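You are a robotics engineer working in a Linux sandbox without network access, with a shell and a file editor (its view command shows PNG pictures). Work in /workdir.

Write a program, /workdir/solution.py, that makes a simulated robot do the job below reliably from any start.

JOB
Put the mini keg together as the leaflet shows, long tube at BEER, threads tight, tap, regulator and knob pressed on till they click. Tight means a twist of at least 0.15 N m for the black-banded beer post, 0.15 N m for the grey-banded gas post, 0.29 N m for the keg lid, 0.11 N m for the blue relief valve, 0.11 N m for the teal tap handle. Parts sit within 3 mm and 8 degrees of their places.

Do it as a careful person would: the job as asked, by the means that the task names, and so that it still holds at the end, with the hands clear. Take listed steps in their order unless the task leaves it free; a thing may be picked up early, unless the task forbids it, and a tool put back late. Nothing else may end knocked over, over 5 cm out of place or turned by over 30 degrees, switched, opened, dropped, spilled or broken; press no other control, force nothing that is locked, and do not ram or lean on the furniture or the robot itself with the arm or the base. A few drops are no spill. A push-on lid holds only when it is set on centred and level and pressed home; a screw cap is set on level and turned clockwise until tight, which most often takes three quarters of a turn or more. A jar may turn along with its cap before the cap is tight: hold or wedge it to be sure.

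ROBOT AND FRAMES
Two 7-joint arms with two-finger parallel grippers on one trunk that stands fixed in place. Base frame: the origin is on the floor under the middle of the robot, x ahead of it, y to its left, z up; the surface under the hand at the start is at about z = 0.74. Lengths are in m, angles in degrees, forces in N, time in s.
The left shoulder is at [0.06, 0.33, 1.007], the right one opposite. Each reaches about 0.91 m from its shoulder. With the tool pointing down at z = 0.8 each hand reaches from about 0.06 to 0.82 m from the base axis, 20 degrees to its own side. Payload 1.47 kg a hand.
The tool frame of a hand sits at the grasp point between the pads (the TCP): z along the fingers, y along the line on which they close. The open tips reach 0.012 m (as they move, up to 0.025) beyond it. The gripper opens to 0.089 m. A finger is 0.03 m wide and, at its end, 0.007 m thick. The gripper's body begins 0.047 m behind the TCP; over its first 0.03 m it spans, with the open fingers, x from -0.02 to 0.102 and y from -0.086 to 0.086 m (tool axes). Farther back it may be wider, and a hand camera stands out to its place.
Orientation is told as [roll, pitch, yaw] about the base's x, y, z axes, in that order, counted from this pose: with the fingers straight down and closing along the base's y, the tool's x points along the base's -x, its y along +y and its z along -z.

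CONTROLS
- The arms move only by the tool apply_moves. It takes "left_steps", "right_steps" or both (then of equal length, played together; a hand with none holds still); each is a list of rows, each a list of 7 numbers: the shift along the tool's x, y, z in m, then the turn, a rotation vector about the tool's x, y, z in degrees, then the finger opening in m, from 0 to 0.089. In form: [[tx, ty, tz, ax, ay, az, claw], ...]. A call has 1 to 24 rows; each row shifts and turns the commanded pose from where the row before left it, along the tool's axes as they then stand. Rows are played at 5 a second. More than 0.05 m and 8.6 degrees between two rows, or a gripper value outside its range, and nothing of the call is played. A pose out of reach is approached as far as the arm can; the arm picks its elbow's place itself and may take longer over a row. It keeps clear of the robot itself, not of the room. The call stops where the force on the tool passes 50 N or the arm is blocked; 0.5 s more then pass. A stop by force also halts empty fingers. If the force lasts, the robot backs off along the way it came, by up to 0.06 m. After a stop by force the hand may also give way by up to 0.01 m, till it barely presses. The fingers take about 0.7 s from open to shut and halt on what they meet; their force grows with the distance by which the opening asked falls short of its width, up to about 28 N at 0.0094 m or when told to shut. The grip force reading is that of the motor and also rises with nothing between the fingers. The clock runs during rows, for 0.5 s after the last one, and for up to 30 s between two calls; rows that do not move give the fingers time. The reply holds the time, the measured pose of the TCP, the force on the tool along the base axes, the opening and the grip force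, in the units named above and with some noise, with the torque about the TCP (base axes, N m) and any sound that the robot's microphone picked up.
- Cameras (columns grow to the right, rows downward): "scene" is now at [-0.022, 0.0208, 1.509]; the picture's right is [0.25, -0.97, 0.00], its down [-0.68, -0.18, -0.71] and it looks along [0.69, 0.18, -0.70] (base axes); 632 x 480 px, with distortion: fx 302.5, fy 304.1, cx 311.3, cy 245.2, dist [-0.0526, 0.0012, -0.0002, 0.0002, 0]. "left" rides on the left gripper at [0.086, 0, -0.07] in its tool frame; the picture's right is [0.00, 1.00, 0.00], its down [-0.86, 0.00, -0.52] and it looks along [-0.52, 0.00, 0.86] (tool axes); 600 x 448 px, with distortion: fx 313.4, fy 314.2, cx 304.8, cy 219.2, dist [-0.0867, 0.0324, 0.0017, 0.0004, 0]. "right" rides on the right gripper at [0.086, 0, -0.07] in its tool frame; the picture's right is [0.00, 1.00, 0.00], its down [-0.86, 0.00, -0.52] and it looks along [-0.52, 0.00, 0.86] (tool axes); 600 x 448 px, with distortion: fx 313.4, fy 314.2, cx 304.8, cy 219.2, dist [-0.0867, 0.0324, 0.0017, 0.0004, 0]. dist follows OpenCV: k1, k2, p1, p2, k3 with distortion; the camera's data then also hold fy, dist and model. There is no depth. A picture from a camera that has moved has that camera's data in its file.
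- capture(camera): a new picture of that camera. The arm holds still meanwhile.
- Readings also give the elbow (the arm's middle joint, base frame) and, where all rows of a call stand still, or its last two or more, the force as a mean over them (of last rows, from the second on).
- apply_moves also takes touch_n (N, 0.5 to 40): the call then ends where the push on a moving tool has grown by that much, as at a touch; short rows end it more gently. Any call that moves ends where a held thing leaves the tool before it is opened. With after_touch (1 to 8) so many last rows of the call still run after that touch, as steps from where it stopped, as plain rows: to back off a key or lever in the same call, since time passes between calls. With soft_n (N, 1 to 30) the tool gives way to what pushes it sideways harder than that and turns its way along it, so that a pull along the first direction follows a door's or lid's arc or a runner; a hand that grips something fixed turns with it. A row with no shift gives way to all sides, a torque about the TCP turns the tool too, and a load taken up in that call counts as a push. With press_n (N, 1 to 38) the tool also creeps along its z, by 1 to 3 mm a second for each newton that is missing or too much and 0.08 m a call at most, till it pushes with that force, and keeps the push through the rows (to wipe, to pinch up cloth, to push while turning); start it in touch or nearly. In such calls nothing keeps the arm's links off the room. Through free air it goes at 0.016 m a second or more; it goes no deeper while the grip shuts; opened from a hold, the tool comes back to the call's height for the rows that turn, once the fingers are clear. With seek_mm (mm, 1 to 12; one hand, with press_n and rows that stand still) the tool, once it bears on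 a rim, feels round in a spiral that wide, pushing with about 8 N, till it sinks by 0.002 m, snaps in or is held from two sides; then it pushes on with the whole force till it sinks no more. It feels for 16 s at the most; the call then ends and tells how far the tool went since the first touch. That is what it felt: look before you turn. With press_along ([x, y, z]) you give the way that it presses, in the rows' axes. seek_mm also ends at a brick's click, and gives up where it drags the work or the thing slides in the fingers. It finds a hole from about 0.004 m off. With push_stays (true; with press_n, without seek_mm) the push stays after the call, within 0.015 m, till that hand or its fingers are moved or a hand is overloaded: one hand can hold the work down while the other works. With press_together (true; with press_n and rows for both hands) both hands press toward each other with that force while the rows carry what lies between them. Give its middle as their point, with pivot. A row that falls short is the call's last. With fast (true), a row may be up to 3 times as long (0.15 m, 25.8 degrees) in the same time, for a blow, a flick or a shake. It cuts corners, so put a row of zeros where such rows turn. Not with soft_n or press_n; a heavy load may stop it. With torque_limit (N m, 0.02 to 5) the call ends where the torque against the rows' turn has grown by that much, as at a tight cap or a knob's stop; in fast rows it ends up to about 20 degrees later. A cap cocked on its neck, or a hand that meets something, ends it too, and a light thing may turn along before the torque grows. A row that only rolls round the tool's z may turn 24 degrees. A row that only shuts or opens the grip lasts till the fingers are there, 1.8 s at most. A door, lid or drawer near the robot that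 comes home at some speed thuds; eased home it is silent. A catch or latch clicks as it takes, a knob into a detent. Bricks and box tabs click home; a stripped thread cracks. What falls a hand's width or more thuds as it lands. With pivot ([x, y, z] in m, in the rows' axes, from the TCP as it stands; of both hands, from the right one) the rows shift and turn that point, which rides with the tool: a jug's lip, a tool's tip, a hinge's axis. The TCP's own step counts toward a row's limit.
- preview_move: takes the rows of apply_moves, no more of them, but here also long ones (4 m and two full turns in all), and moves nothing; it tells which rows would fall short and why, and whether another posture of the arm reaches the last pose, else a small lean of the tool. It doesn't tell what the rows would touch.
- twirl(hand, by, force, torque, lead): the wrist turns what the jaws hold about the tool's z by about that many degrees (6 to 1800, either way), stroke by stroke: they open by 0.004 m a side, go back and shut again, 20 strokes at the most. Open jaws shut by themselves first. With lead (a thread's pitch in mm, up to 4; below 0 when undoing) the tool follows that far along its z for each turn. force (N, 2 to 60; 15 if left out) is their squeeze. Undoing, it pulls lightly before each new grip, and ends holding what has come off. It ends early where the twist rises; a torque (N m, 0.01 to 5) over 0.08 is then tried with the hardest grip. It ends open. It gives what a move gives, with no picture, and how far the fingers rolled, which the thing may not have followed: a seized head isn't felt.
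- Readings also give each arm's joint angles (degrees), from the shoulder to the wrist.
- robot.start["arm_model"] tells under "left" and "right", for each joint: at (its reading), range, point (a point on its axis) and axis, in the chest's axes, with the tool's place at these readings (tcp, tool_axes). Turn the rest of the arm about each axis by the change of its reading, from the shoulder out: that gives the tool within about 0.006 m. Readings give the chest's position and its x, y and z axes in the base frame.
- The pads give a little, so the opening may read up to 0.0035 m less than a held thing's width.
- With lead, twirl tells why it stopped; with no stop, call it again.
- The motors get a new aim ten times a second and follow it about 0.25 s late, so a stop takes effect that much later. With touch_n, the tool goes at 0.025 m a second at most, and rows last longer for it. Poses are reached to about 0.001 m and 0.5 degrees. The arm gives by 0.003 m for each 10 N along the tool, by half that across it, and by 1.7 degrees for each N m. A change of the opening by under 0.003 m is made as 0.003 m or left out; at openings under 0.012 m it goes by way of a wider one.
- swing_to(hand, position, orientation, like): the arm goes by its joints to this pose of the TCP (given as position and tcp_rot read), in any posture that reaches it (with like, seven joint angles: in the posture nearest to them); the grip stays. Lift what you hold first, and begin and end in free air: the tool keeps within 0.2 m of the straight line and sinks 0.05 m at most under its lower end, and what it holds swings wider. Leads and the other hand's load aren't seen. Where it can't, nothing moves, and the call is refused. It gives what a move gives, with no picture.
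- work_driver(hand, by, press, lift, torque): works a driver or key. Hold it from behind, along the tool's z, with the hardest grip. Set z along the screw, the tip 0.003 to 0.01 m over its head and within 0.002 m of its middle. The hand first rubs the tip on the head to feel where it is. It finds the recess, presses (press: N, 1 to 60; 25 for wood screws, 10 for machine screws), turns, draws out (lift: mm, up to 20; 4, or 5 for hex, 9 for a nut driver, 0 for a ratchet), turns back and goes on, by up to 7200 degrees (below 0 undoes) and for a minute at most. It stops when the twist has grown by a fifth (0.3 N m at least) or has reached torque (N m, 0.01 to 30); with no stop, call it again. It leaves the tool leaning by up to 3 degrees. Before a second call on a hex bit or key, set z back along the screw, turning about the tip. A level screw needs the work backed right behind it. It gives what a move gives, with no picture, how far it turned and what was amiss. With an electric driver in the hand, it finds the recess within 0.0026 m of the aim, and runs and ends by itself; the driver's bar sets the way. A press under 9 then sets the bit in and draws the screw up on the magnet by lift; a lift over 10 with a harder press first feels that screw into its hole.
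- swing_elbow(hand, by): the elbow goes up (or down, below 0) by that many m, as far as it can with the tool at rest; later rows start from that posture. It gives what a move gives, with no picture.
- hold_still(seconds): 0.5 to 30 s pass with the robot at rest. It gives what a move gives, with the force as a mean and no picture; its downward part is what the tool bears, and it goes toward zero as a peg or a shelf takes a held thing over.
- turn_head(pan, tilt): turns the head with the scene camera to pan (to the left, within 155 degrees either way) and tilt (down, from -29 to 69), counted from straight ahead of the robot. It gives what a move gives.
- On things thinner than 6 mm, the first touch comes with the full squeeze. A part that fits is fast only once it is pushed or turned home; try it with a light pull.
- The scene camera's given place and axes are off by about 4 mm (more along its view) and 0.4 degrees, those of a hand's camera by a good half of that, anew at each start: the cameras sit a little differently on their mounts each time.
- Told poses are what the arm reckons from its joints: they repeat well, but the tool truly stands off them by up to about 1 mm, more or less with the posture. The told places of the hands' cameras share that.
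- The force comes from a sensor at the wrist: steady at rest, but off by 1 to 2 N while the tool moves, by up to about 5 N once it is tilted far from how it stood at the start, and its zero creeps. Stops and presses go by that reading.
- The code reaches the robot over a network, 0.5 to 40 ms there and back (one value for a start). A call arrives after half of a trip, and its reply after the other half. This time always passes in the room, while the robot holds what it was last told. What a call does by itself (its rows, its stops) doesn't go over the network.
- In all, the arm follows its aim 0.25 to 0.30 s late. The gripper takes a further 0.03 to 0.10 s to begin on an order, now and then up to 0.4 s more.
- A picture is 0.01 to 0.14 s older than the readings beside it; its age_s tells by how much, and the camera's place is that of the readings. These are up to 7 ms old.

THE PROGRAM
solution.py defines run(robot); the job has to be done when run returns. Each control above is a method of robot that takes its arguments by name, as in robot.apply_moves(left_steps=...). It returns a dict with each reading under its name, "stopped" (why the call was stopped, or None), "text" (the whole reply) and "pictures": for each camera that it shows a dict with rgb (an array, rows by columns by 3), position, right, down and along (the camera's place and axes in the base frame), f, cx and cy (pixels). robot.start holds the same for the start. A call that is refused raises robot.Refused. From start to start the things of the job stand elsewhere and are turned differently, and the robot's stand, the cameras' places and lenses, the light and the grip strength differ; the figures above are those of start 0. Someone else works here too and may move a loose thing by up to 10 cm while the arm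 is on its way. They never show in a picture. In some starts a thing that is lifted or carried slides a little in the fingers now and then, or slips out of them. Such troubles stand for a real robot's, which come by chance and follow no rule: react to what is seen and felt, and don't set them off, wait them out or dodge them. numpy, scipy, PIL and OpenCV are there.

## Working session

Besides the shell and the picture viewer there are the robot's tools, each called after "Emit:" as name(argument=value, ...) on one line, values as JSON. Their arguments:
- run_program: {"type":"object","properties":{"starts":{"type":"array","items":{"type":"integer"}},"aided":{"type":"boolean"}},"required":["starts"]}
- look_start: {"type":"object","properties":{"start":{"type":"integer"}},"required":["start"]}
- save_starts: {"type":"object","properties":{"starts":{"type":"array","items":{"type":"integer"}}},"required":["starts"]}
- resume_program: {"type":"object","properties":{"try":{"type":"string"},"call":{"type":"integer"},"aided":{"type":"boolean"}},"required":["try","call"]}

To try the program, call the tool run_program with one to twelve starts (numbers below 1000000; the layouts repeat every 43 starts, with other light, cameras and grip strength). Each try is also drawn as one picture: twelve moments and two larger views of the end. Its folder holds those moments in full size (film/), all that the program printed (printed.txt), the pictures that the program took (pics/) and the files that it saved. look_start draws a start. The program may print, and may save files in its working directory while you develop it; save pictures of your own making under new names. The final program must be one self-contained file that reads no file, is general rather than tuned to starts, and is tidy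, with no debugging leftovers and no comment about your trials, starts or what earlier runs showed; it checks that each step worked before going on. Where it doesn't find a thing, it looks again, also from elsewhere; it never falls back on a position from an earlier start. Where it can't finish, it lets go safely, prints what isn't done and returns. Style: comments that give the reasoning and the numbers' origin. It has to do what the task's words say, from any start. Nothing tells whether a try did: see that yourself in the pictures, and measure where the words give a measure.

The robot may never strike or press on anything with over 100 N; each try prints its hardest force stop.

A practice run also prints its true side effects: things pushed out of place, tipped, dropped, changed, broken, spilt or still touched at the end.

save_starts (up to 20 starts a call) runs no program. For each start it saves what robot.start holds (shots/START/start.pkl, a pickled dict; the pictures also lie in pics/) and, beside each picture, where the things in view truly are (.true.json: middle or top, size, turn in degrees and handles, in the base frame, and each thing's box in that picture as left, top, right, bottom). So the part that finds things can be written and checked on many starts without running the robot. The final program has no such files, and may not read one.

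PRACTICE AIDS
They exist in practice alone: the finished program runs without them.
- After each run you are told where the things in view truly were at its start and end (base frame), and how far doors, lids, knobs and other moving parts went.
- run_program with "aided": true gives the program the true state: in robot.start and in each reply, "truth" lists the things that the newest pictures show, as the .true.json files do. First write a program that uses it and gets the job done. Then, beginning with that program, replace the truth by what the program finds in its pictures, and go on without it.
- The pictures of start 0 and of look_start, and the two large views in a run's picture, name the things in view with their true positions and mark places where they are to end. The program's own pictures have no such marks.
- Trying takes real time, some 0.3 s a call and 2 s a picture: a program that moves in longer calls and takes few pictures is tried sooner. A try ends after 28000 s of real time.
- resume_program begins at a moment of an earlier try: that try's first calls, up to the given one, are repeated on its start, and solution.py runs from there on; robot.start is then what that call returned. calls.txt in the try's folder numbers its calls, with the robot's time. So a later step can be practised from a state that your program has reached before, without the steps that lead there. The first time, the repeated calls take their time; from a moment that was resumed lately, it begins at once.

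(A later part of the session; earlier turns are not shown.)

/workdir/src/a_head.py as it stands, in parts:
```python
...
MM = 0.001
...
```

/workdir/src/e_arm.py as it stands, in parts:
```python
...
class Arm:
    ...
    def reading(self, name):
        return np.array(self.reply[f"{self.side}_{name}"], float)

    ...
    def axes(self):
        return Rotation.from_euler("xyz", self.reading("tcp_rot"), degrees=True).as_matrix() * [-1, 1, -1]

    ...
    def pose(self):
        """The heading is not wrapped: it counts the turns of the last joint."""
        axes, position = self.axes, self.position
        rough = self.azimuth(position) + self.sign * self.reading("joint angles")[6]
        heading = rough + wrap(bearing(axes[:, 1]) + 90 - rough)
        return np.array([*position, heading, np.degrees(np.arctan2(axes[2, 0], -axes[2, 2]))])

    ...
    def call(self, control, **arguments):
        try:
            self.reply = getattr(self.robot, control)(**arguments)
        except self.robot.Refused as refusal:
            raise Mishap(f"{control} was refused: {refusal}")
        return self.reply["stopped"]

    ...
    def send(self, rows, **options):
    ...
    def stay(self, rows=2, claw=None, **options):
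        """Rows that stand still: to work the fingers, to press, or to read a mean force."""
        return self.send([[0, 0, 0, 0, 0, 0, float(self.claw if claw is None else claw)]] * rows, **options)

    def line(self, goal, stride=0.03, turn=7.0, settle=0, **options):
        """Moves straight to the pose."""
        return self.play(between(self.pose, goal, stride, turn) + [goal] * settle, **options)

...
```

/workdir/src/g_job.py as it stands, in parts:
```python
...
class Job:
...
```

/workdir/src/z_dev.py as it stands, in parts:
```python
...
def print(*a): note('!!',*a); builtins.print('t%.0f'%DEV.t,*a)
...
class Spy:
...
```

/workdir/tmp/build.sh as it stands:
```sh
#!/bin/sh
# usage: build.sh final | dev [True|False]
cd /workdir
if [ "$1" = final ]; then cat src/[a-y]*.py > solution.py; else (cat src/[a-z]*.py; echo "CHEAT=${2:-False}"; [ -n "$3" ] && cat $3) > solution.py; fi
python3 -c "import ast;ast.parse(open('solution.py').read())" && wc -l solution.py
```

```bash
cd /workdir; cat tmp/dev.py tmp/sel.py; ls runs/018_start14 | head -80; sed -n 1,75p runs/018_start14/log.txt | cut -c1-220
```

```text
import pickle,glob,sys,re,time
for _f in sorted(glob.glob('/workdir/src/[a-y]*_*.py')): exec(open(_f).read())
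np.set_printoptions(precision=4,suppress=True,linewidth=200)
NAMES={'long dip tube':'long tube','short dip tube':'short tube','poppet':'poppet','grey-banded gas post':'gas post','black-banded beer post':'beer post','lid gasket':'gasket','keg lid':'lid','blue relief valve':'valve','black beer tap':'tap','grey gas regulator':'regulator','teal tap handle':'handle','yellow pressure knob':'knob'}
def load(run,pat=''):
    out=[]
    for f in sorted(glob.glob(glob.glob('/workdir/runs/%s'%run)[0]+'/p[0-9]*.pkl')):
        p=pickle.load(open(f,'rb')); p['no']=f[-7:-4]
        if re.search(pat,p['no']+' '+p['tag']): out.append(p)
    return out
def truefoot(t):
    n=NAMES[t['name']]; c=np.array(t['centre']); off={'tap':0.016,'regulator':0.0045}.get(n,0)
    return at_height(c-off*level(np.array(t['yaw']-90.)),t['foot_top_z'][0])
def crop(v,shape,foot,axis=UP,size=260,half=None,draw=True,label=''):
    axis=np.array(axis,float); mid=foot+axis*shape.height/2; c=v.project(mid); d=np.linalg.norm(mid-v.position)
    half=half or 1.25*np.hypot(shape.radius,shape.height/2)/d*v.focal[0]+4; k=size/2/half
    M=np.array([[k,0,size/2-k*c[0]],[0,k,size/2-k*c[1]]]); im=cv2.warpAffine(v.rgb,M,(size,size),flags=cv2.INTER_CUBIC)
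    im=(255*np.clip(im/max(np.percentile(im,98),60),0,1)**0.8).astype(np.uint8)
    if draw:
      for idx,fr,(P,T,Q,pa) in v.frames(shape,foot[None],axis[None],True):
        for q in v.project(foot+P@fr[0]): cv2.circle(im,tuple(int(x) for x in np.round(16*(k*(q-c)+size/2))),8,(255,0,255),-1,cv2.LINE_AA,4)
    cv2.putText(im,label,(2,12),0,0.4,(255,255,0)); return im
def sheet(ims,cols,name='a'):
    ims=list(ims)
    while len(ims)%cols: ims.append(ims[0]*0)
    cv2.imwrite('/workdir/tmp/%s.png'%name,np.vstack([np.hstack(ims[i:i+cols]) for i in range(0,len(ims),cols)])[...,::-1])
def local(v,shape,foot,r=0.008,axis=UP):
    for rad,st,fine in ((r,0.0007,False),(0.0012,0.0003,True),(0.0003,0.0001,True)):
        F=foot+square_grid(rad,st); s,_=v.match(shape,F,axis,fine); foot=F[s.argmax()]
    return foot,s.max()
def kegtruth(ps):
    for p in ps:
        for t in p['truth'] or []:
            if t['name']=='mini keg': return np.array([*t['centre'][:2],0.9])
def calib(ps,k,shapes=None,verbose=False):
    vs=[View(p) for p in ps]; S=shapes or (PORT,NECK,PORT); mount=np.zeros(6); kp=np.array([k[0],k[1],0.])
    pts=lambda kp:[np.array([kp[0],kp[1],0.9])+s*0.068*level(np.array(90+kp[2])) for s in (-1,0,1)]
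    for it in range(2):
        obs=[]
        for v in vs:
            v.remount(mount)
            for i,(sh,f) in enumerate(zip(S,pts(kp))):
                g,s=local(v,sh,f,0.009 if it==0 else 0.002); px=v.project(g+UP*sh.height)
                if s>0.25 and 10<px[0]<590 and 10<px[1]<(270 if abs(px[0]-300)<60 else 330): obs.append((v,i,px,s))
        def res(x):
            r=[]
            for v,i,px,s in obs:
                v.remount(x[:6]); r+=list((v.project(pts(x[6:])[i]+UP*S[i].height)-px)/0.5)
            return np.r_[r,x[:3]/0.003,x[3:6]/0.005]
        o=least_squares(res,np.r_[mount,kp],x_scale=[.001]*8+[.1],loss='soft_l1'); mount,kp=o.x[:6],o.x[6:]
    r=res(o.x)[:-6]*0.5
    if verbose: print('mount',mount*1000,'keg',(kp[:2]-k[:2])*1000,'%.2f'%kp[2],'n',len(obs),'rms %.2f'%r.std(),'s',np.round([o_[3] for o_ in obs],2))
    return mount,kp,vs
def frame_of(rpy): return Rotation.from_euler('xyz', rpy, degrees=True).as_matrix() @ np.diag([-1.,1,-1])
def handview(p,m):
    v=View(p,m); r=p['read']; h=p['cam']; R=frame_of(r[h+'_tcp_rot'])
    for b in finger_boxes(r[h+'_finger_gap']): v.hide(corners(b+np.array([[-1],[1]])*0.001)@R.T+r[h+'_position'])
    return v
def alltruth(ps):
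    T={}
    for p in ps:
        for t in p['truth']:
            if t['name'] in NAMES: T[(t['name'],tuple(t['centre']))]=t
    return list(T.values())
import pickle,numpy as np,sys,glob,cv2,re
d,pat=sys.argv[1:3]; cols=int(sys.argv[3]) if len(sys.argv)>3 else 4; sc=float(sys.argv[4]) if len(sys.argv)>4 else 0.75
crop=list(map(int,sys.argv[5].split(','))) if len(sys.argv)>5 else None
d=glob.glob('/workdir/runs/%s*'%d)[0]
ims=[]
for f in sorted(glob.glob(d+'/p[0-9]*.pkl')):
    p=pickle.load(open(f,'rb'))
    if re.search(pat,f[-7:-4]+' '+p['tag']):
        im=p['rgb'][:448,:600]
        if crop: im=im[crop[1]:crop[3],crop[0]:crop[2]]
        im=cv2.resize(im,None,fx=sc,fy=sc,interpolation=cv2.INTER_AREA if sc<1 else cv2.INTER_CUBIC); cv2.putText(im,f[-7:-4]+' '+p['cam'][0]+' '+p['tag'],(3,12),0,0.45,(255,255,0)); ims.append(im)
while len(ims)%cols: ims.append(ims[0]*0)
cv2.imwrite('/workdir/tmp/a.png',np.vstack([np.hstack(ims[i:i+cols]) for i in range(0,len(ims),cols)])[...,::-1])
calls.txt
film
film.png
log.txt
p001.pkl
p002.pkl
p003.pkl
p004.pkl
p005.pkl
p006.pkl
p007.pkl
p008.pkl
p009.pkl
p010.pkl
p011.pkl
p012.pkl
p013.pkl
p014.pkl
p015.pkl
p016.pkl
p017.pkl
p018.pkl
p019.pkl
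p020.pkl
p021.pkl
p022.pkl
p023.pkl
p024.pkl
p025.pkl
p026.pkl
p027.pkl
p028.pkl
p029.pkl
p030.pkl
p031.pkl
p032.pkl
p033.pkl
p034.pkl
p035.pkl
p036.pkl
p037.pkl
p038.pkl
p039.pkl
p040.pkl
p041.pkl
p042.pkl
p043.pkl
p044.pkl
p045.pkl
p046.pkl
p047.pkl
p048.pkl
p049.pkl
p050.pkl
p051.pkl
p052.pkl
p053.pkl
p054.pkl
p055.pkl
p056.pkl
p057.pkl
p058.pkl
p059.pkl
p060.pkl
p061.pkl
p062.pkl
p063.pkl
p064.pkl
p065.pkl
p066.pkl
p067.pkl
p068.pkl
p069.pkl
p070.pkl
pics
printed.txt
solution.py
#1 t1.2 r swing_elbow n0 by=0.3 0.4253 -0.1828 1.0257 h179.9 t0.1 F-0.1,0.0,-0.1 Tz0.00 g88.8/0 q3=-30 q7=-149 
#2 t5.2 r fly n17 fast=1.0 0.3397 -0.5804 1.1003 h-30.1 t-0.0 F-0.1,0.0,0.2 Tz0.00 g0.0/18 q3=-28 q7=-1 
#3 t9.0 l fly n16 fast=1.0 0.3402 0.5798 1.1000 h30.1 t-0.1 F0.2,-0.2,0.0 Tz0.00 g0.0/19 q3=-28 q7=-2 
#4 t10.1 r turn_head n0 pan=0.0,tilt=50.0 0.3399 -0.5801 1.1003 h-30.0 t-0.0 F-0.3,0.1,0.2 Tz0.00 g0.0/18 q3=-28 q7=-1 
#5   pic 001 find_keg long tube
#6 t12.7 r swing_elbow n0 by=0.3 0.3398 -0.5801 1.1002 h-30.0 t-0.0 F0.1,-0.2,-0.3 Tz-0.01 g0.0/18 q3=-15 q7=-7 
#7 t16.1 r fly n14 fast=1.0 0.5442 0.0209 1.0417 h-65.7 t0.2 F-0.1,-0.1,-0.2 Tz-0.01 g0.0/18 q3=34 q7=110 
#8   pic 002 find_keg long tube
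#9 t17.4 r swing_elbow n0 by=0.3 0.5444 0.0204 1.0413 h-65.7 t0.2 F-0.1,-0.1,0.1 Tz0.00 g0.0/18 q3=18 q7=106 
#10 t20.0 r fly n10 fast=1.0 0.5016 -0.0293 0.9873 h34.0 t19.9 F0.2,-0.1,-0.3 Tz0.01 g0.0/18 q3=23 q7=-0 
#11   pic 003 find_keg long tube
#12 t22.7 r fly n10 fast=1.0 0.5644 -0.0095 1.0415 h134.2 t0.1 F0.0,-0.1,-0.1 Tz-0.01 g0.0/18 q3=26 q7=-95 
#13   pic 004 find_keg long tube
#14 t24.6 r swing_elbow n0 by=0.3 0.5644 -0.0096 1.0416 h134.1 t0.1 F0.0,-0.1,0.1 Tz-0.01 g0.0/19 q3=26 q7=-95 
#15 t27.9 r fly n14 fast=1.0 0.3421 -0.5804 1.1003 h-29.7 t-0.1 F0.0,0.1,0.1 Tz-0.01 g0.0/18 q3=-8 q7=-9 
#16 t29.1 l swing_elbow n0 by=0.3 0.3405 0.5795 1.0997 h30.0 t-0.1 F0.1,-0.1,0.1 Tz0.00 g0.0/20 q3=-12 q7=-8 
#17 t32.5 l fly n14 fast=1.0 0.5624 0.0143 1.0400 h-133.9 t-0.1 F0.3,-0.1,0.1 Tz0.00 g0.0/19 q3=20 q7=-97 
#18   pic 005 find_keg long tube
#19 t35.2 l fly n10 fast=1.0 0.4999 0.0351 0.9872 h-33.8 t20.0 F0.1,-0.4,0.0 Tz-0.01 g0.0/20 q3=16 q7=-1 
#20   pic 006 find_keg long tube
#21 t38.0 l fly n10 fast=1.0 0.5427 -0.0153 1.0418 h66.3 t0.2 F0.1,-0.3,-0.1 Tz0.00 g0.0/20 q3=13 q7=105 
#22   pic 007 find_keg long tube
#23 t43.7 l fly n8 fast=1.0 0.4162 0.1019 1.0039 h-0.1 t20.0 F-0.1,-0.2,-0.1 Tz-0.01 g0.0/20 q3=12 q7=42 
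#24   pic 008 survey long tube
#25 t45.6 l fly n6 fast=1.0 0.6371 0.1328 1.0055 h-0.0 t20.0 F-0.1,-0.2,-0.1 Tz0.00 g0.0/19 q3=5 q7=27 
#26   pic 009 survey long tube
#27 t47.3 l fly n5 fast=1.0 0.6163 0.3412 1.0048 h0.1 t20.2 F0.1,-0.1,-0.1 Tz-0.01 g0.0/20 q3=-3 q7=-2 
#28   pic 010 survey long tube
#29 t49.1 l fly n5 fast=1.0 0.4263 0.3415 1.0051 h0.1 t20.2 F0.0,-0.1,-0.2 Tz-0.01 g0.0/20 q3=-3 q7=-0 
#30   pic 011 survey long tube
#31 t51.6 l fly n9 fast=1.0 0.3400 0.5803 1.0999 h30.0 t-0.3 F0.1,-0.3,-0.1 Tz0.00 g0.0/19 q3=-22 q7=-4 
#32 t54.6 r fly n12 fast=1.0 0.4167 -0.0985 1.0032 h-0.2 t19.8 F0.2,-0.1,0.0 Tz0.00 g0.0/18 q3=45 q7=24 
#33   pic 012 survey long tube
#34 t55.9 r swing_elbow n0 by=0.3 0.4168 -0.0986 1.0032 h-0.2 t19.8 F0.6,-0.3,-0.2 Tz0.01 g0.0/19 q3=30 q7=34 
#35 t57.7 r fly n6 fast=1.0 0.6368 -0.1288 1.0048 h-0.2 t19.8 F0.3,0.0,-0.1 Tz-0.01 g0.0/18 q3=27 q7=32 
#36   pic 013 survey long tube
#37 t58.7 r swing_elbow n0 by=0.3 0.6365 -0.1285 1.0050 h-0.2 t19.8 F0.5,-0.1,-0.2 Tz0.00 g0.0/19 q3=27 q7=32 
#38 t60.5 r fly n6 fast=1.0 0.6174 -0.3387 1.0043 h0.2 t20.3 F0.0,0.0,-0.2 Tz0.00 g0.0/19 q3=18 q7=-1 
#39   pic 014 survey long tube
#40 t62.3 r fly n5 fast=1.0 0.4259 -0.3385 1.0048 h-0.2 t20.0 F0.5,-0.1,-0.2 Tz-0.01 g0.0/18 q3=12 q7=-11 
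#41   pic 015 survey long tube
!! MISSED long tube [0.036 0.326 0.748]
!! MISSED regulator [ 0.12 -0.25  0.74]
stock [('long tube', [0.587, 0.328, 0.748]), ('poppet', [0.599, 0.234, 0.76]), ('short tube', [0.693, 0.118, 0.74]), ('poppet', [0.604, 0.187, 0.76]), ('gasket', [0.34, 0.117, 0.74]), ('beer post', [0.717, 0.29, 0.74]), 
== plan long tube left cost 2.1 tilt 10 width 14 pick [  0.5869   0.3281   0.9122 322.5     10.    ] place [  0.5507  -0.0663   0.9402 322.5     10.    ]
#42 t94.7 r fly n9 fast=1.0 0.3410 -0.5802 1.0998 h-29.9 t-0.2 F0.1,-0.2,-0.2 Tz-0.01 g0.0/18 q3=-6 q7=-10 
#43 t97.7 l fly n12 fast=1.0 0.5870 0.3276 0.9483 h-37.6 t10.2 F0.1,-0.4,-0.2 Tz-0.01 g28.1/0 q3=-8 q7=-45 
#44   pic 016 take long tube
      confirm err [0.7 1.4 0. ] nose None moved 0.0
#45 t100.4 l take n10 touch_=5.0 0.5877 0.3294 0.9117 h-37.6 t10.1 F0.4,-0.3,0.0 Tz-0.02 g28.1/0 q3=-8 q7=-47 
#46 t101.6 l take n1  0.5877 0.3290 0.9118 h-37.5 t9.8 F0.3,0.0,0.1 Tz-0.02 g14.4/24 q3=-8 q7=-46 
#47 t102.6 l rise n2  0.5879 0.3296 0.9471 h-37.6 t9.7 F-0.2,-0.2,-0.3 Tz-0.01 g14.4/24 q3=-8 q7=-45 
#48 t107.0 l fly n19  0.5332 -0.0535 1.0907 h-37.6 t10.1 F0.3,-0.2,-0.3 Tz-0.02 g14.4/24 q3=11 q7=4 
#49   pic 017 sight long tube
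      in hand true-believed (heading frame) [0.5 1.8 0.1] tilt 1 nose None
      sight: in hand moved [-0.6  0.2 -0.1] keg moved [0.8 0.4 0. ] site [-0.5  0.7  0. ]
#50 t108.3 l set_on n2  0.5521 -0.0663 1.0903 h-37.6 t9.4 F0.1,-0.1,-0.6 Tz-0.02 g14.4/24 q3=11 q7=4 
#51 t109.3 l aim n2  0.5519 -0.0654 1.0789 h-37.6 t10.2 F0.2,0.0,-0.2 Tz-0.01 g14.4/24 q3=11 q7=4 
#52 t110.3 l aim n2  0.5520 -0.0654 1.0789 h-37.6 t10.2 F0.1,0.0,-0.2 Tz-0.02 g14.4/24 q3=11 q7=4 
#53 t111.3 l aim n2  0.5501 -0.0644 1.0790 h-37.6 t10.2 F0.1,-0.1,-0.4 Tz-0.02 g14.4/23 q3=11 q7=4 
#54 t112.2 l aim n2  0.5509 -0.0647 1.0790 h-37.6 t10.2 F0.1,0.0,-0.5 Tz-0.02 g14.4/24 q3=11 q7=4 
#55 t117.6 l lower n24 touch_=2.5 0.5508 -0.0654 0.9833 h-37.6 t10.2 F0.0,-0.4,-0.4 Tz-0.02 g14.4/24 q3=11 q7=5 
#56 t120.0 l lower n12 touch_=2.5 0.5505 -0.0659 0.9562 h-37.6 t10.2 F-0.3,-1.4,-0.7 Tz-0.02 g14.4/24 q3=11 q7=5 stopped in row 9 (left hand): the force on the tool changed by as much as was asked; the commanded pose now
#57 t122.2 l aim n8  0.5528 -0.0655 1.0789 h-37.6 t9.6 F0.1,0.0,-0.2 Tz-0.02 g14.4/24 q3=12 q7=4 
#58 t123.1 l aim n2  0.5530 -0.0659 1.0789 h-37.5 t9.9 F0.2,0.0,0.0 Tz-0.02 g14.4/24 q3=12 q7=4 
#59 t124.1 l aim n2  0.5530 -0.0666 1.0789 h-37.5 t9.9 F0.1,-0.1,-0.3 Tz-0.02 g14.4/24 q3=12 q7=4 
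#60 t125.1 l aim n2  0.5530 -0.0658 1.0787 h-37.6 t9.6 F0.2,0.1,-0.2 Tz-0.03 g14.4/24 q3=12 q7=4 
#61 t130.5 l lower n24 touch_=2.5 0.5515 -0.0650 0.9832 h-37.5 t9.7 F-0.2,-0.8,-0.3 Tz-0.01 g14.4/24 q3=11 q7=4 
#62 t132.8 l lower n12 touch_=2.5 0.5510 -0.0655 0.9577 h-37.6 t9.8 F-0.9,-0.9,-0.1 Tz-0.02 g14.4/24 q3=12 q7=5 stopped in row 9 (left hand): the force on the tool changed by as much as was asked; the commanded pose now 
#63 t135.0 l aim n8  0.5512 -0.0651 1.0779 h-37.6 t9.7 F0.2,-0.2,-0.3 Tz-0.01 g14.4/24 q3=12 q7=4 
#64 t135.9 l aim n2  0.5513 -0.0663 1.0791 h-37.6 t9.8 F0.2,0.1,-0.2 Tz-0.02 g14.4/24 q3=12 q7=4 
#65 t136.9 l aim n2  0.5505 -0.0649 1.0789 h-37.7 t9.7 F0.1,0.1,-0.3 Tz-0.02 g14.4/24 q3=12 q7=4 
#66 t137.9 l aim n2  0.5524 -0.0651 1.0787 h-37.6 t9.8 F0.1,0.0,-0.2 Tz-0.01 g14.4/24 q3=12 q7=4 
#67 t143.3 l lower n24 touch_=2.5 0.5517 -0.0648 0.9837 h-37.6 t9.4 F0.0,-0.2,-0.2 Tz-0.01 g14.4/24 q3=12 q7=5 
#68 t145.7 l lower n12 touch_=2.5 0.5506 -0.0646 0.9545 h-37.6 t9.3 F-1.2,-1.3,-1.1 Tz-0.02 g14.4/24 q3=12 q7=5 stopped in row 9 (left hand): the force on the tool changed by as much as was asked; the commanded pose now 
```

View /workdir/start0/pics/000_scene.png

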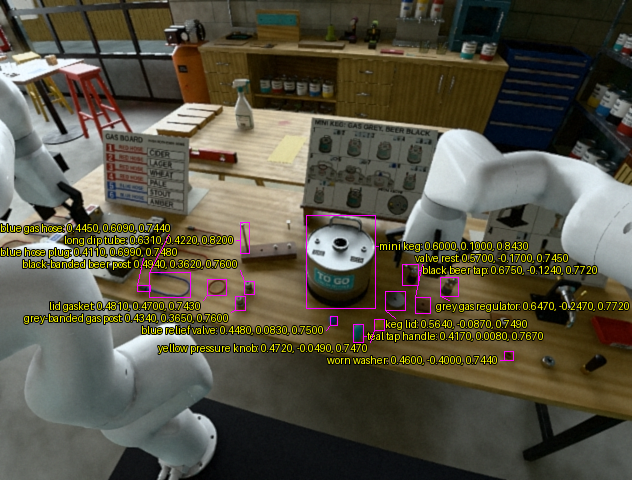

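```bash
cd /workdir; python3 tmp/sel.py 018 '^0(08|09|10|11|12|13|14|15) ' 3 0.9
```

```text
(no output)
```

View /workdir/tmp/a.png

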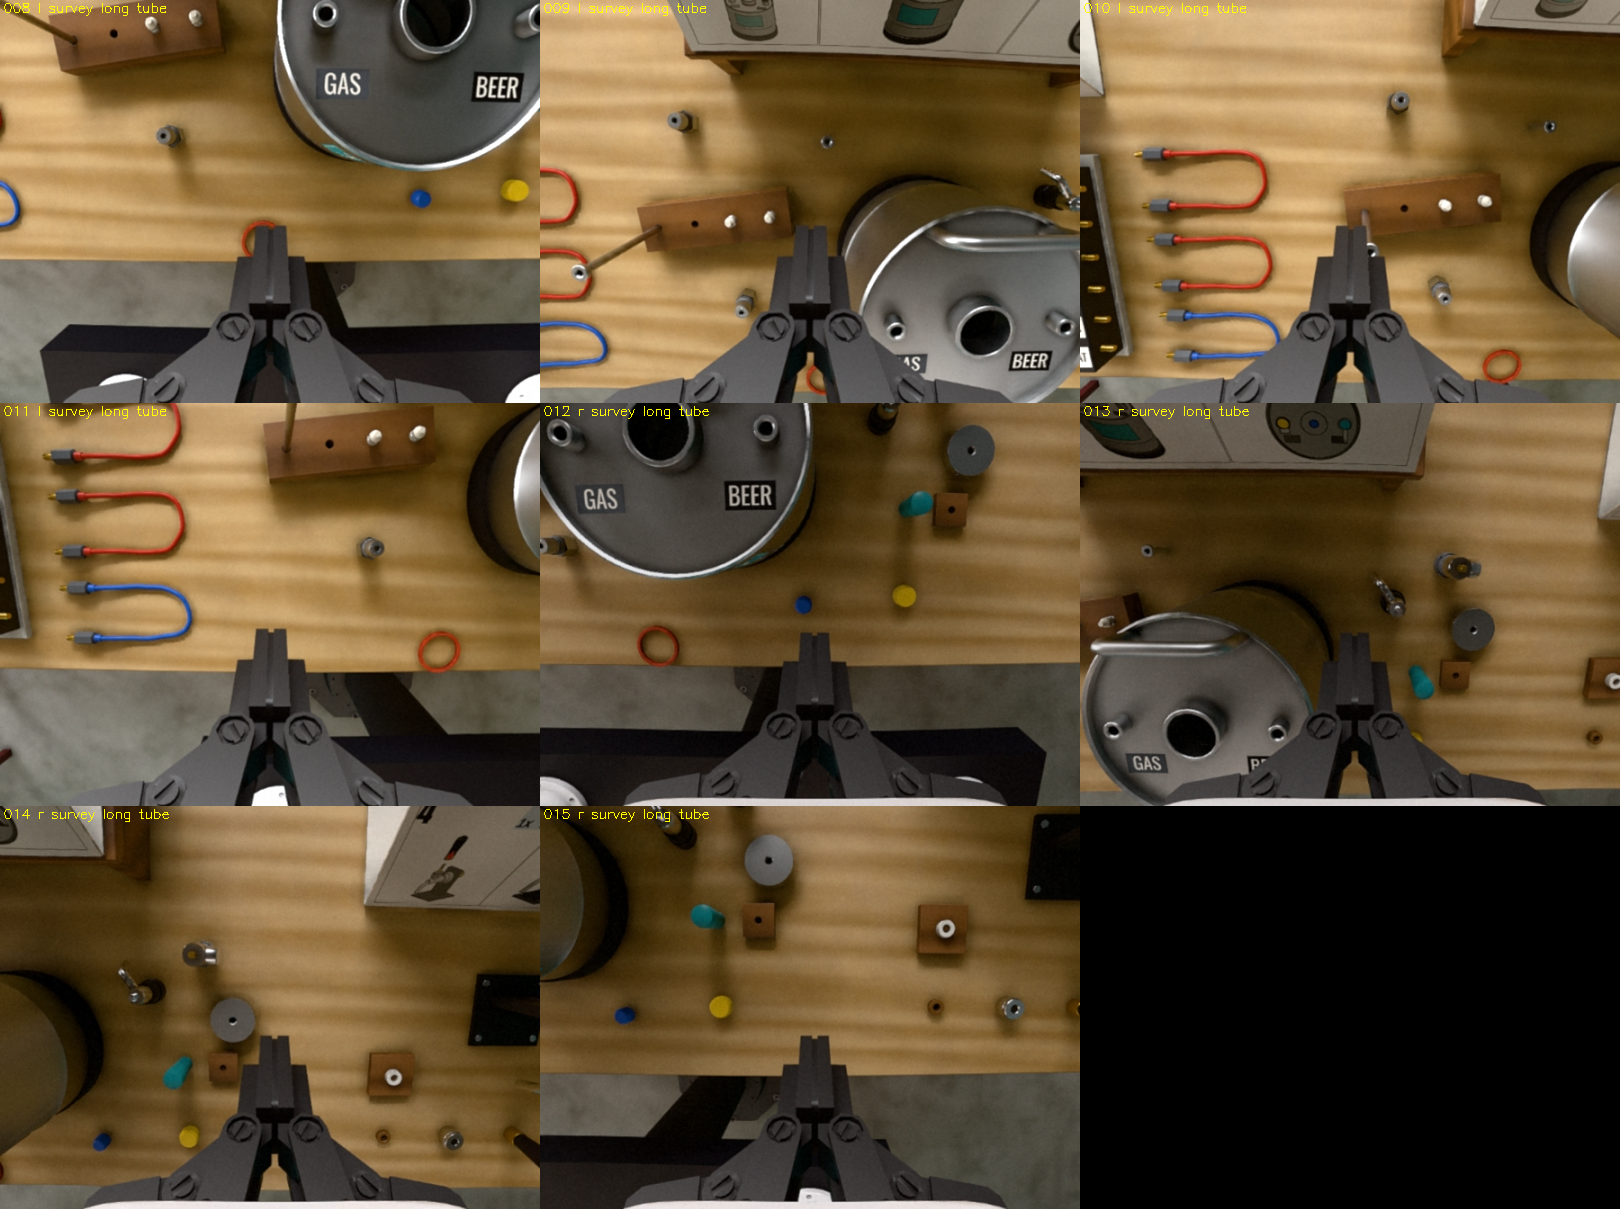

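```bash
cd /workdir; sed -n 50,56p runs/018_start14/calls.txt | cut -c1-400; ls runs/018_start14/pics | head -5; cat tmp/base.py | head -60; ls runs/015_start0 | head -50 | tr '\n' ' '
```

```text
50 108.3 s apply_moves
51 109.3 s apply_moves
52 110.3 s apply_moves
53 111.3 s apply_moves
54 112.2 s apply_moves
55 117.6 s apply_moves
56 120.0 s apply_moves
000_left.json
000_left.png
000_right.json
000_right.png
000_scene.json
import numpy as np, cv2, pickle
from scipy.spatial.transform import Rotation as Rot
np.set_printoptions(precision=4,suppress=True,linewidth=200)
R0 = np.diag([-1.0, 1.0, -1.0])
SH={'left':np.array([0.06,0.33,1.007]),'right':np.array([0.06,-0.33,1.007])}
def rot(rpy):
    return Rot.from_euler('xyz', rpy, degrees=True).as_matrix() @ R0
def axes(phi, tau):
    f,t=np.radians(phi),np.radians(tau)
    h=np.array([np.cos(f),np.sin(f),0]); up=np.array([0,0,1.])
    x=np.cos(t)*h+np.sin(t)*up; z=np.sin(t)*h-np.cos(t)*up
    return np.column_stack([x,np.cross(z,x),z])
def azim(h,p):
    return np.degrees(np.arctan2(p[1]-SH[h][1],p[0]-SH[h][0]))
def wrap(a): return (a+180)%360-180
def tipz(gap): return 0.012+np.sqrt(0.055**2-(gap/2-0.009)**2)-0.042
def stretch(h,p,R):
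    d=p-0.247*R[:,2]-SH[h]; dz=d@R[:,2]
    return np.hypot(np.linalg.norm(d-dz*R[:,2])-0.076,dz)
class Bot:
    def __init__(s, robot):
        s.r = robot; s.last = robot.start; s.n = 0; s.cmd={}; s.claw={}; s.log=[]
        for h in SH: s.sync(h); s.claw[h]=min(0.089,s.last[h+'_finger_gap'])
    def sync(s,h): s.cmd[h]=s.pose(h)
    def pose(s, h):
        return np.array(s.last[h + '_position'], float), rot(s.last[h + '_tcp_rot'])
    def ang(s,h):
        p,R=s.cmd[h]; phi=np.degrees(np.arctan2(R[0,1],-R[1,1])); tau=np.degrees(np.arctan2(R[2,0],-R[2,2]))
        g=azim(h,p)+s.last[h+'_joint angles'][6]*(1 if h=='left' else -1)
        return g+wrap(phi-g),tau
    def play(s,h,poses,claw=None,**k):
        if claw is not None: s.claw[h]=claw
        for i in range(0,len(poses),24):
            p0,Ra=s.cmd[h]; rows=[]
            for p,R in poses[i:i+24]:
                rows.append([*map(float,Ra.T@(p-p0)),*map(float,np.degrees(Rot.from_matrix(Ra.T@R).as_rotvec())),float(s.claw[h])]); p0,Ra=p,R
            s.last=s.r.apply_moves(**{h+'_steps':rows},**k); s.cmd[h]=(p0,Ra)
            if s.last['stopped']: s.sync(h); break
        return s.last
    def go(s, h, p, phi=None, tau=None, claw=None, step=0.045, wait=0, quiet=False, resync=True, **k):
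        if resync: s.sync(h)
        p=np.array(p,float); p0=s.cmd[h][0]; f0,t0=s.ang(h)
        phi=f0 if phi is None else azim(h,p)+wrap(phi-azim(h,p)); tau=t0 if tau is None else tau
        n=int(max(1,np.ceil(np.linalg.norm(p-p0)/step),np.ceil(np.hypot(phi-f0,tau-t0)/7.5)))
        poses=[(p0+(p-p0)*u,axes(f0+(phi-f0)*u,t0+(tau-t0)*u)) for u in np.arange(1,n+1)/n]
        s.play(h,poses+poses[-1:]*wait,claw,**k)
        if not quiet or any('reach' in k for k in s.last): s.say(h,'go %s %.0f %.0f'%(p,phi,tau))
        return s.last
    def say(s,h,msg=''):
        L=s.last; extra=[l for l in L['text'].split('\n') if not l.startswith(('left','right','chest','head','t:','truth'))]
        print('t%.1f'%L['t'],h[0],msg,'err',(s.pose(h)[0]-s.cmd[h][0])*1000,'F',L[h+'_contact_force'],'T',L[h+'_wrist_torque'],'gap',L[h+'_finger_gap'],L[h+'_gripper_force'],(L['stopped'] or '')[:90],[e[:400] for e in extra if not e.startswith('stopped')] or '')
    def grip(s,h,w,n=1):
        s.play(h,[s.cmd[h]]*n,w); s.say(h,'grip %.3f'%w)
    def cap(s, c, tag=''):
        s.shot = s.r.capture(camera=c); p=dict(s.shot['pictures'][c]); p['cam']=c; p['tag']=tag; p['truth']=s.shot.get('truth')
        p['read']={k:v for k,v in s.last.items() if k not in('pictures','truth')}
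        s.log.append(p); pickle.dump(p,open('p%03d.pkl'%len(s.log),'wb'))
        return p
class Cam:
    def __init__(s,p,dp=(0,0,0),dr=(0,0,0)):
calls.txt film film.png p001.pkl p002.pkl p003.pkl p004.pkl p005.pkl p006.pkl p007.pkl p008.pkl p009.pkl p010.pkl p011.pkl p012.pkl p013.pkl p014.pkl p015.pkl pics printed.txt solution.py start.pkl 
```

```bash
cd /workdir; cat > tmp/x1.py <<'E'
def run(robot):
    job=Job(Spy(robot)); a=job.arms[0]; a.claw=0.03
    a.line(np.array([0.5,-0.15,1.05,a.pose[3]-140,10]),settle=2)
    def show(tag,p0,want):
        builtins.print(tag,((a.pose-p0)*[1000,1000,1000,1,1]).round(2),'want',want)
    for i in range(4):
        p0=a.pose; a.stay(2); show('stay',p0,0)
    for i in range(2):
        p0=a.pose; a.call('hold_still',seconds=0.5); show('hold',p0,0)
    for d in (0.3,0.3,-0.3,0.6,0.6,-0.6,1,-1,2,-2,5,-5):
        p0=a.pose; a.send([[*(a.axes.T@[d*MM,0,0]),0,0,0,0.03],[0,0,0,0,0,0,0.03]]); show('x',p0,d)
    for d in (0.3,0.3,-0.3,0.6,0.6,-0.6,1,-1,2,-2,5,-5):
        p0=a.pose; a.send([[*(a.axes.T@[0,d*MM,0]),0,0,0,0.03],[0,0,0,0,0,0,0.03]]); show('y',p0,d)
    for d in (-10,10,-10,10,-10,10):
        p0=a.pose; a.send([[*(a.axes.T@[0,0,d*MM/4]),0,0,0,0.03]]*4,touch_n=3); show('z touch',p0,d)
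    for d in (-10,10,-10,10,-10,10):
        p0=a.pose; a.send([[*(a.axes.T@[0,0,d*MM/4]),0,0,0,0.03]]*4); show('z',p0,d)
E
tmp/build.sh dev False tmp/x1.py
```

```text
1387 solution.py
```

Emit:
run_program(starts=[14], aided=true)

```text
start 14: the program ran to its end; ended at 51 s after 43 calls; force stops 0; side effects: none; picture: runs/019_start14/film.png
truly, at the start (base frame, m): long dip tube middle [0.587, 0.328, 0.82], turned -83.0 degrees; poppet middle [0.598, 0.232, 0.772], turned -83.0 degrees; short dip tube middle [0.692, 0.116, 0.759], turned -83.0 degrees; poppet middle [0.604, 0.185, 0.772], turned -83.0 degrees; lid gasket middle [0.341, 0.116, 0.743], turned -62.0 degrees; black-banded beer post middle [0.717, 0.289, 0.76], turned -95.0 degrees; black beer tap middle [0.637, -0.17, 0.772], turned 125.0 degrees; grey-banded gas post middle [0.479, 0.225, 0.76], turned -138.0 degrees; grey gas regulator middle [0.671, -0.253, 0.772], turned -4.0 degrees; keg lid middle [0.588, -0.285, 0.749], turned -3.0 degrees; blue relief valve middle [0.401, -0.086, 0.75], turned 3.0 degrees; teal tap handle middle [0.521, -0.216, 0.767], turned -141.0 degrees; yellow pressure knob middle [0.411, -0.217, 0.747], turned 26.0 degrees; valve rest middle [0.52, -0.27, 0.745], turned -90.0 degrees; mini keg middle [0.55, 0.0, 0.843], turned -90.0 degrees; worn washer middle [0.41, -0.5, 0.744], turned -90.0 degrees
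truly, at the end (base frame, m): long dip tube middle [0.587, 0.328, 0.82], turned -83.0 degrees; poppet middle [0.598, 0.232, 0.772], turned -83.0 degrees; short dip tube middle [0.692, 0.116, 0.759], turned -83.0 degrees; poppet middle [0.604, 0.185, 0.772], turned -83.0 degrees; lid gasket middle [0.341, 0.116, 0.743], turned -62.0 degrees; black-banded beer post middle [0.717, 0.289, 0.76], turned -95.0 degrees; black beer tap middle [0.637, -0.17, 0.772], turned 125.0 degrees; grey-banded gas post middle [0.479, 0.225, 0.76], turned -138.0 degrees; grey gas regulator middle [0.671, -0.253, 0.772], turned -4.0 degrees; keg lid middle [0.588, -0.285, 0.749], turned -3.0 degrees; blue relief valve middle [0.401, -0.086, 0.75], turned 3.0 degrees; teal tap handle middle [0.521, -0.216, 0.767], turned -141.0 degrees; yellow pressure knob middle [0.411, -0.217, 0.747], turned 26.0 degrees; mini keg middle [0.55, 0.0, 0.843], turned -90.0 degrees; valve rest middle [0.52, -0.27, 0.745], turned -90.0 degrees; leaflet middle [0.861, 0.025, 0.973], turned -92.0 degrees
stay [0.  0.  0.1 0.1 0. ] want 0
stay [ 0.   0.  -0.1  0.   0. ] want 0
stay [0. 0. 0. 0. 0.] want 0
stay [0. 0. 0. 0. 0.] want 0
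hold [0. 0. 0. 0. 0.] want 0
hold [0. 0. 0. 0. 0.] want 0
x [0. 0. 0. 0. 0.] want 0.3
x [ 0.8 -0.3  0.1  0.   0. ] want 0.3
x [-0.1  0.   0.  -0.   0. ] want -0.3
x [0. 0. 0. 0. 0.] want 0.6
x [ 1.3  0.1  0.  -0.   0. ] want 0.6
x [-1.2 -0.1 -0.2  0.   0. ] want -0.6
x [ 1.1  0.2  0.  -0.   0. ] want 1
x [-1.1  0.1  0.4 -0.   0. ] want -1
x [ 2.2   0.   -0.2  -0.02 -0.  ] want 2
x [-2.2  -0.2  -0.2   0.02  0.  ] want -2
x [ 5.8   0.2   0.2  -0.02 -0.  ] want 5
x [-5.1  -0.2   0.    0.02  0.  ] want -5
y [0.1 0.  0.  0.  0. ] want 0.3
y [0. 0. 0. 0. 0.] want 0.3
y [0.  0.  0.1 0.  0. ] want -0.3
y [-0.1  1.2 -0.1  0.   0. ] want 0.6
y [ 0.  -0.1 -0.1 -0.   0. ] want 0.6
y [0. 0. 0. 0. 0.] want -0.6
y [ 0.1  0.9 -0.1  0.   0. ] want 1
y [ 0.  -0.9 -0.1 -0.   0. ] want -1
y [-0.1  1.8  0.2  0.   0. ] want 2
y [ 0.1 -2.2 -0.2 -0.   0. ] want -2
y [-0.2   4.7   0.1  -0.02 -0.  ] want 5
y [ 0.   -4.7  -0.2   0.02  0.  ] want -5
z touch [  0.    0.2 -10.    0.    0. ] want -10
z touch [-0.2 -0.1 10.6  0.   0. ] want 10
z touch [ -0.2   0.  -10.6  -0.    0. ] want -10
z touch [ 0.1  0.2 10.5  0.   0. ] want 10
z touch [  0.3   0.1 -10.1   0.    0. ] want -10
z touch [ 0.1 -0.4  9.9 -0.   0. ] want 10
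z [ 0.1  0.  -9.8  0.   0. ] want -10
z [-0.7  0.1 10.   0.   0. ] want 10
z [  0.3   0.3 -10.3  -0.    0. ] want -10
z [-0.1  0.  10.5  0.   0. ] want 10
z [  0.4  -0.4 -10.6   0.    0. ] want -10
z [-0.3  0.  10.2 -0.   0. ] want 10
```

```bash
cd /workdir; cat > tmp/x1.py <<'E'
def run(robot):
    job=Job(Spy(robot)); a=job.arms[0]; a.claw=0.0
    a.line(np.array([0.45,-0.38,0.85,a.pose[3]-140,0]),settle=2)
    def show(tag):
        builtins.print(tag,(a.pose*[1000,1000,1000,1,1]).round(2),a.reading('contact_force'),a.reply['stopped'] or '',[l for l in a.reply['text'].split('\n') if not l.startswith(('left','right','chest','head','t:','truth','stopped'))])
    def dz(d,n=1,**k): a.send([[0,0,-d*MM/n,0,0,0,0.0]]*n+([] if k else [[0]*7]),**k); show('dz %g %s'%(d,k))
    dz(-70,4); dz(-24,12,touch_n=3); a.stay(2); show('stay'); dz(5); dz(-5); dz(-3); a.stay(2); show('stay'); dz(3); dz(5); dz(-5); dz(-6); dz(6); dz(5)
    dz(-5); a.stay(5,press_n=20); show('press'); a.stay(2); show('stay'); dz(5); dz(5)
    dz(-14,2,touch_n=3); dz(5)
    dz(200,5)
    a.send([[0.045,0,0,0,0,0,0]]*12); show('out'); a.send([[-0.045,0,0,0,0,0,0]]*4+[[0]*7]); show('back')
    for i in range(6):
        a.send([[0,0,0,0,0.3*(1 if i<4 else -1),0,0],[0]*7]); show('tilt')
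E
tmp/build.sh dev False tmp/x1.py
```

```text
1383 solution.py
```

Emit:
run_program(starts=[14], aided=true)

```text
start 14: the program ran to its end; ended at 40 s after 30 calls; force stops 0; side effects: none; picture: runs/020_start14/film.png
truly, at the start (base frame, m): long dip tube middle [0.587, 0.328, 0.82], turned -83.0 degrees; poppet middle [0.598, 0.232, 0.772], turned -83.0 degrees; short dip tube middle [0.692, 0.116, 0.759], turned -83.0 degrees; poppet middle [0.604, 0.185, 0.772], turned -83.0 degrees; lid gasket middle [0.341, 0.116, 0.743], turned -62.0 degrees; black-banded beer post middle [0.717, 0.289, 0.76], turned -95.0 degrees; black beer tap middle [0.637, -0.17, 0.772], turned 125.0 degrees; grey-banded gas post middle [0.479, 0.225, 0.76], turned -138.0 degrees; grey gas regulator middle [0.671, -0.253, 0.772], turned -4.0 degrees; keg lid middle [0.588, -0.285, 0.749], turned -3.0 degrees; blue relief valve middle [0.401, -0.086, 0.75], turned 3.0 degrees; teal tap handle middle [0.521, -0.216, 0.767], turned -141.0 degrees; yellow pressure knob middle [0.411, -0.217, 0.747], turned 26.0 degrees; valve rest middle [0.52, -0.27, 0.745], turned -90.0 degrees; mini keg middle [0.55, 0.0, 0.843], turned -90.0 degrees; worn washer middle [0.41, -0.5, 0.744], turned -90.0 degrees
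truly, at the end (base frame, m): long dip tube middle [0.587, 0.328, 0.82], turned -83.0 degrees; poppet middle [0.598, 0.232, 0.772], turned -83.0 degrees; short dip tube middle [0.692, 0.116, 0.759], turned -83.0 degrees; poppet middle [0.604, 0.185, 0.772], turned -83.0 degrees; lid gasket middle [0.341, 0.116, 0.743], turned -62.0 degrees; black-banded beer post middle [0.717, 0.289, 0.76], turned -95.0 degrees; black beer tap middle [0.637, -0.17, 0.772], turned 125.0 degrees; grey-banded gas post middle [0.479, 0.225, 0.76], turned -138.0 degrees; grey gas regulator middle [0.671, -0.253, 0.772], turned -4.0 degrees; keg lid middle [0.588, -0.285, 0.749], turned -3.0 degrees; blue relief valve middle [0.401, -0.086, 0.75], turned 3.0 degrees; teal tap handle middle [0.521, -0.216, 0.767], turned -141.0 degrees; yellow pressure knob middle [0.411, -0.217, 0.747], turned 26.0 degrees; valve rest middle [0.52, -0.27, 0.745], turned -90.0 degrees; mini keg middle [0.55, 0.0, 0.843], turned -90.0 degrees; new washer middle [0.51, -0.5, 0.756], turned -90.0 degrees
dz -70 {} [ 449.9 -379.5  779.2   39.9    0.1] [ 0.1 -0.1  0.1]  []
dz -24 {'touch_n': 3} [ 449.8 -379.6  764.3   39.9    0.1] [-0.3  0.1  0.6] stopped in row 9 (right hand): the force on the tool changed by as much as was asked; the commanded pose now lies on the row's line, as far along as the tool got []
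stay [ 449.7 -379.7  764.3   39.9    0.1] [-0.1  0.   0.1]  []
dz 5 {} [ 449.2 -379.5  769.4   39.9    0.2] [-0.2  0.1 -0.1]  []
dz -5 {} [ 449.3 -379.5  764.4   39.9    0.1] [-0.6  0.   1.6]  []
dz -3 {} [ 449.3 -379.5  764.4   39.9    0.1] [-3.8  0.7  9.6]  []
stay [ 449.3 -379.5  764.4   39.9    0.1] [-3.8  0.5  9.5]  []
dz 3 {} [ 449.3 -379.6  764.4   39.9    0.1] [ 0.  -0.3  0.6]  []
dz 5 {} [ 449.4 -379.6  769.2   39.9    0.2] [0.  0.1 0.2]  []
dz -5 {} [ 449.6 -379.9  764.7   39.9    0.1] [-0.2  0.1  0.2]  []
dz -6 {} [ 449.7 -379.8  764.2   39.9    0.1] [-7.1  0.9 18.6]  []
dz 6 {} [ 449.6 -379.8  764.3   39.9    0.1] [-0.3 -0.1  0.5]  []
dz 5 {} [ 449.3 -379.5  769.5   39.9    0.2] [-0.1 -0.4  0. ]  []
dz -5 {} [ 449.4 -379.5  764.3   39.9    0.1] [ 0.  -0.3  1.3]  []
press [ 449.5 -379.5  764.2   39.8    0.1] [-7.2  0.9 19.2]  []
stay [ 449.5 -379.5  764.2   39.8    0.1] [-7.2  1.1 19.4]  []
dz 5 {} [ 449.3 -379.6  764.3   39.9    0.1] [-2.  -0.1  4.7]  []
dz 5 {} [ 449.4 -379.7  768.7   39.9    0.2] [0.1 0.  0.1]  []
dz -14 {'touch_n': 3} [ 449.3 -379.6  764.4   39.9    0.1] [ 0.  -0.4  0.6] stopped in row 2 (right hand): the force on the tool changed by as much as was asked; the commanded pose now lies on the row's line, as far along as the tool got []
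dz 5 {} [ 449.4 -379.5  769.3   40.     0.2] [-0.3 -0.2 -0.2]  []
dz 200 {} [ 449.1 -380.3  968.8   39.9    0.2] [-0.1 -0.3 -0.2]  []
out [ 726.2 -148.5  969.6   39.9    0.2] [-0.1  0.1 -0.1]  []
back [ 587.7 -264.   969.3   39.9    0.1] [-0.1 -0.3  0. ]  []
tilt [ 587.5 -264.1  969.2   39.9    0.1] [ 0.3  0.1 -0.1]  []
tilt [ 587.7 -264.2  968.5   39.9    0.8] [0.1 0.  0. ]  []
tilt [ 587.8 -264.2  968.7   39.9    0.8] [-0.2 -0.1  0.2]  []
tilt [ 587.6 -264.2  968.7   39.9    1.2] [ 0.2 -0.2  0. ]  []
tilt [ 587.8 -264.3  968.5   39.9    0.8] [ 0.2  0.1 -0.2]  []
tilt [ 587.8 -264.2  968.7   39.9    0.8] [-0.1 -0.2 -0.1]  []
```

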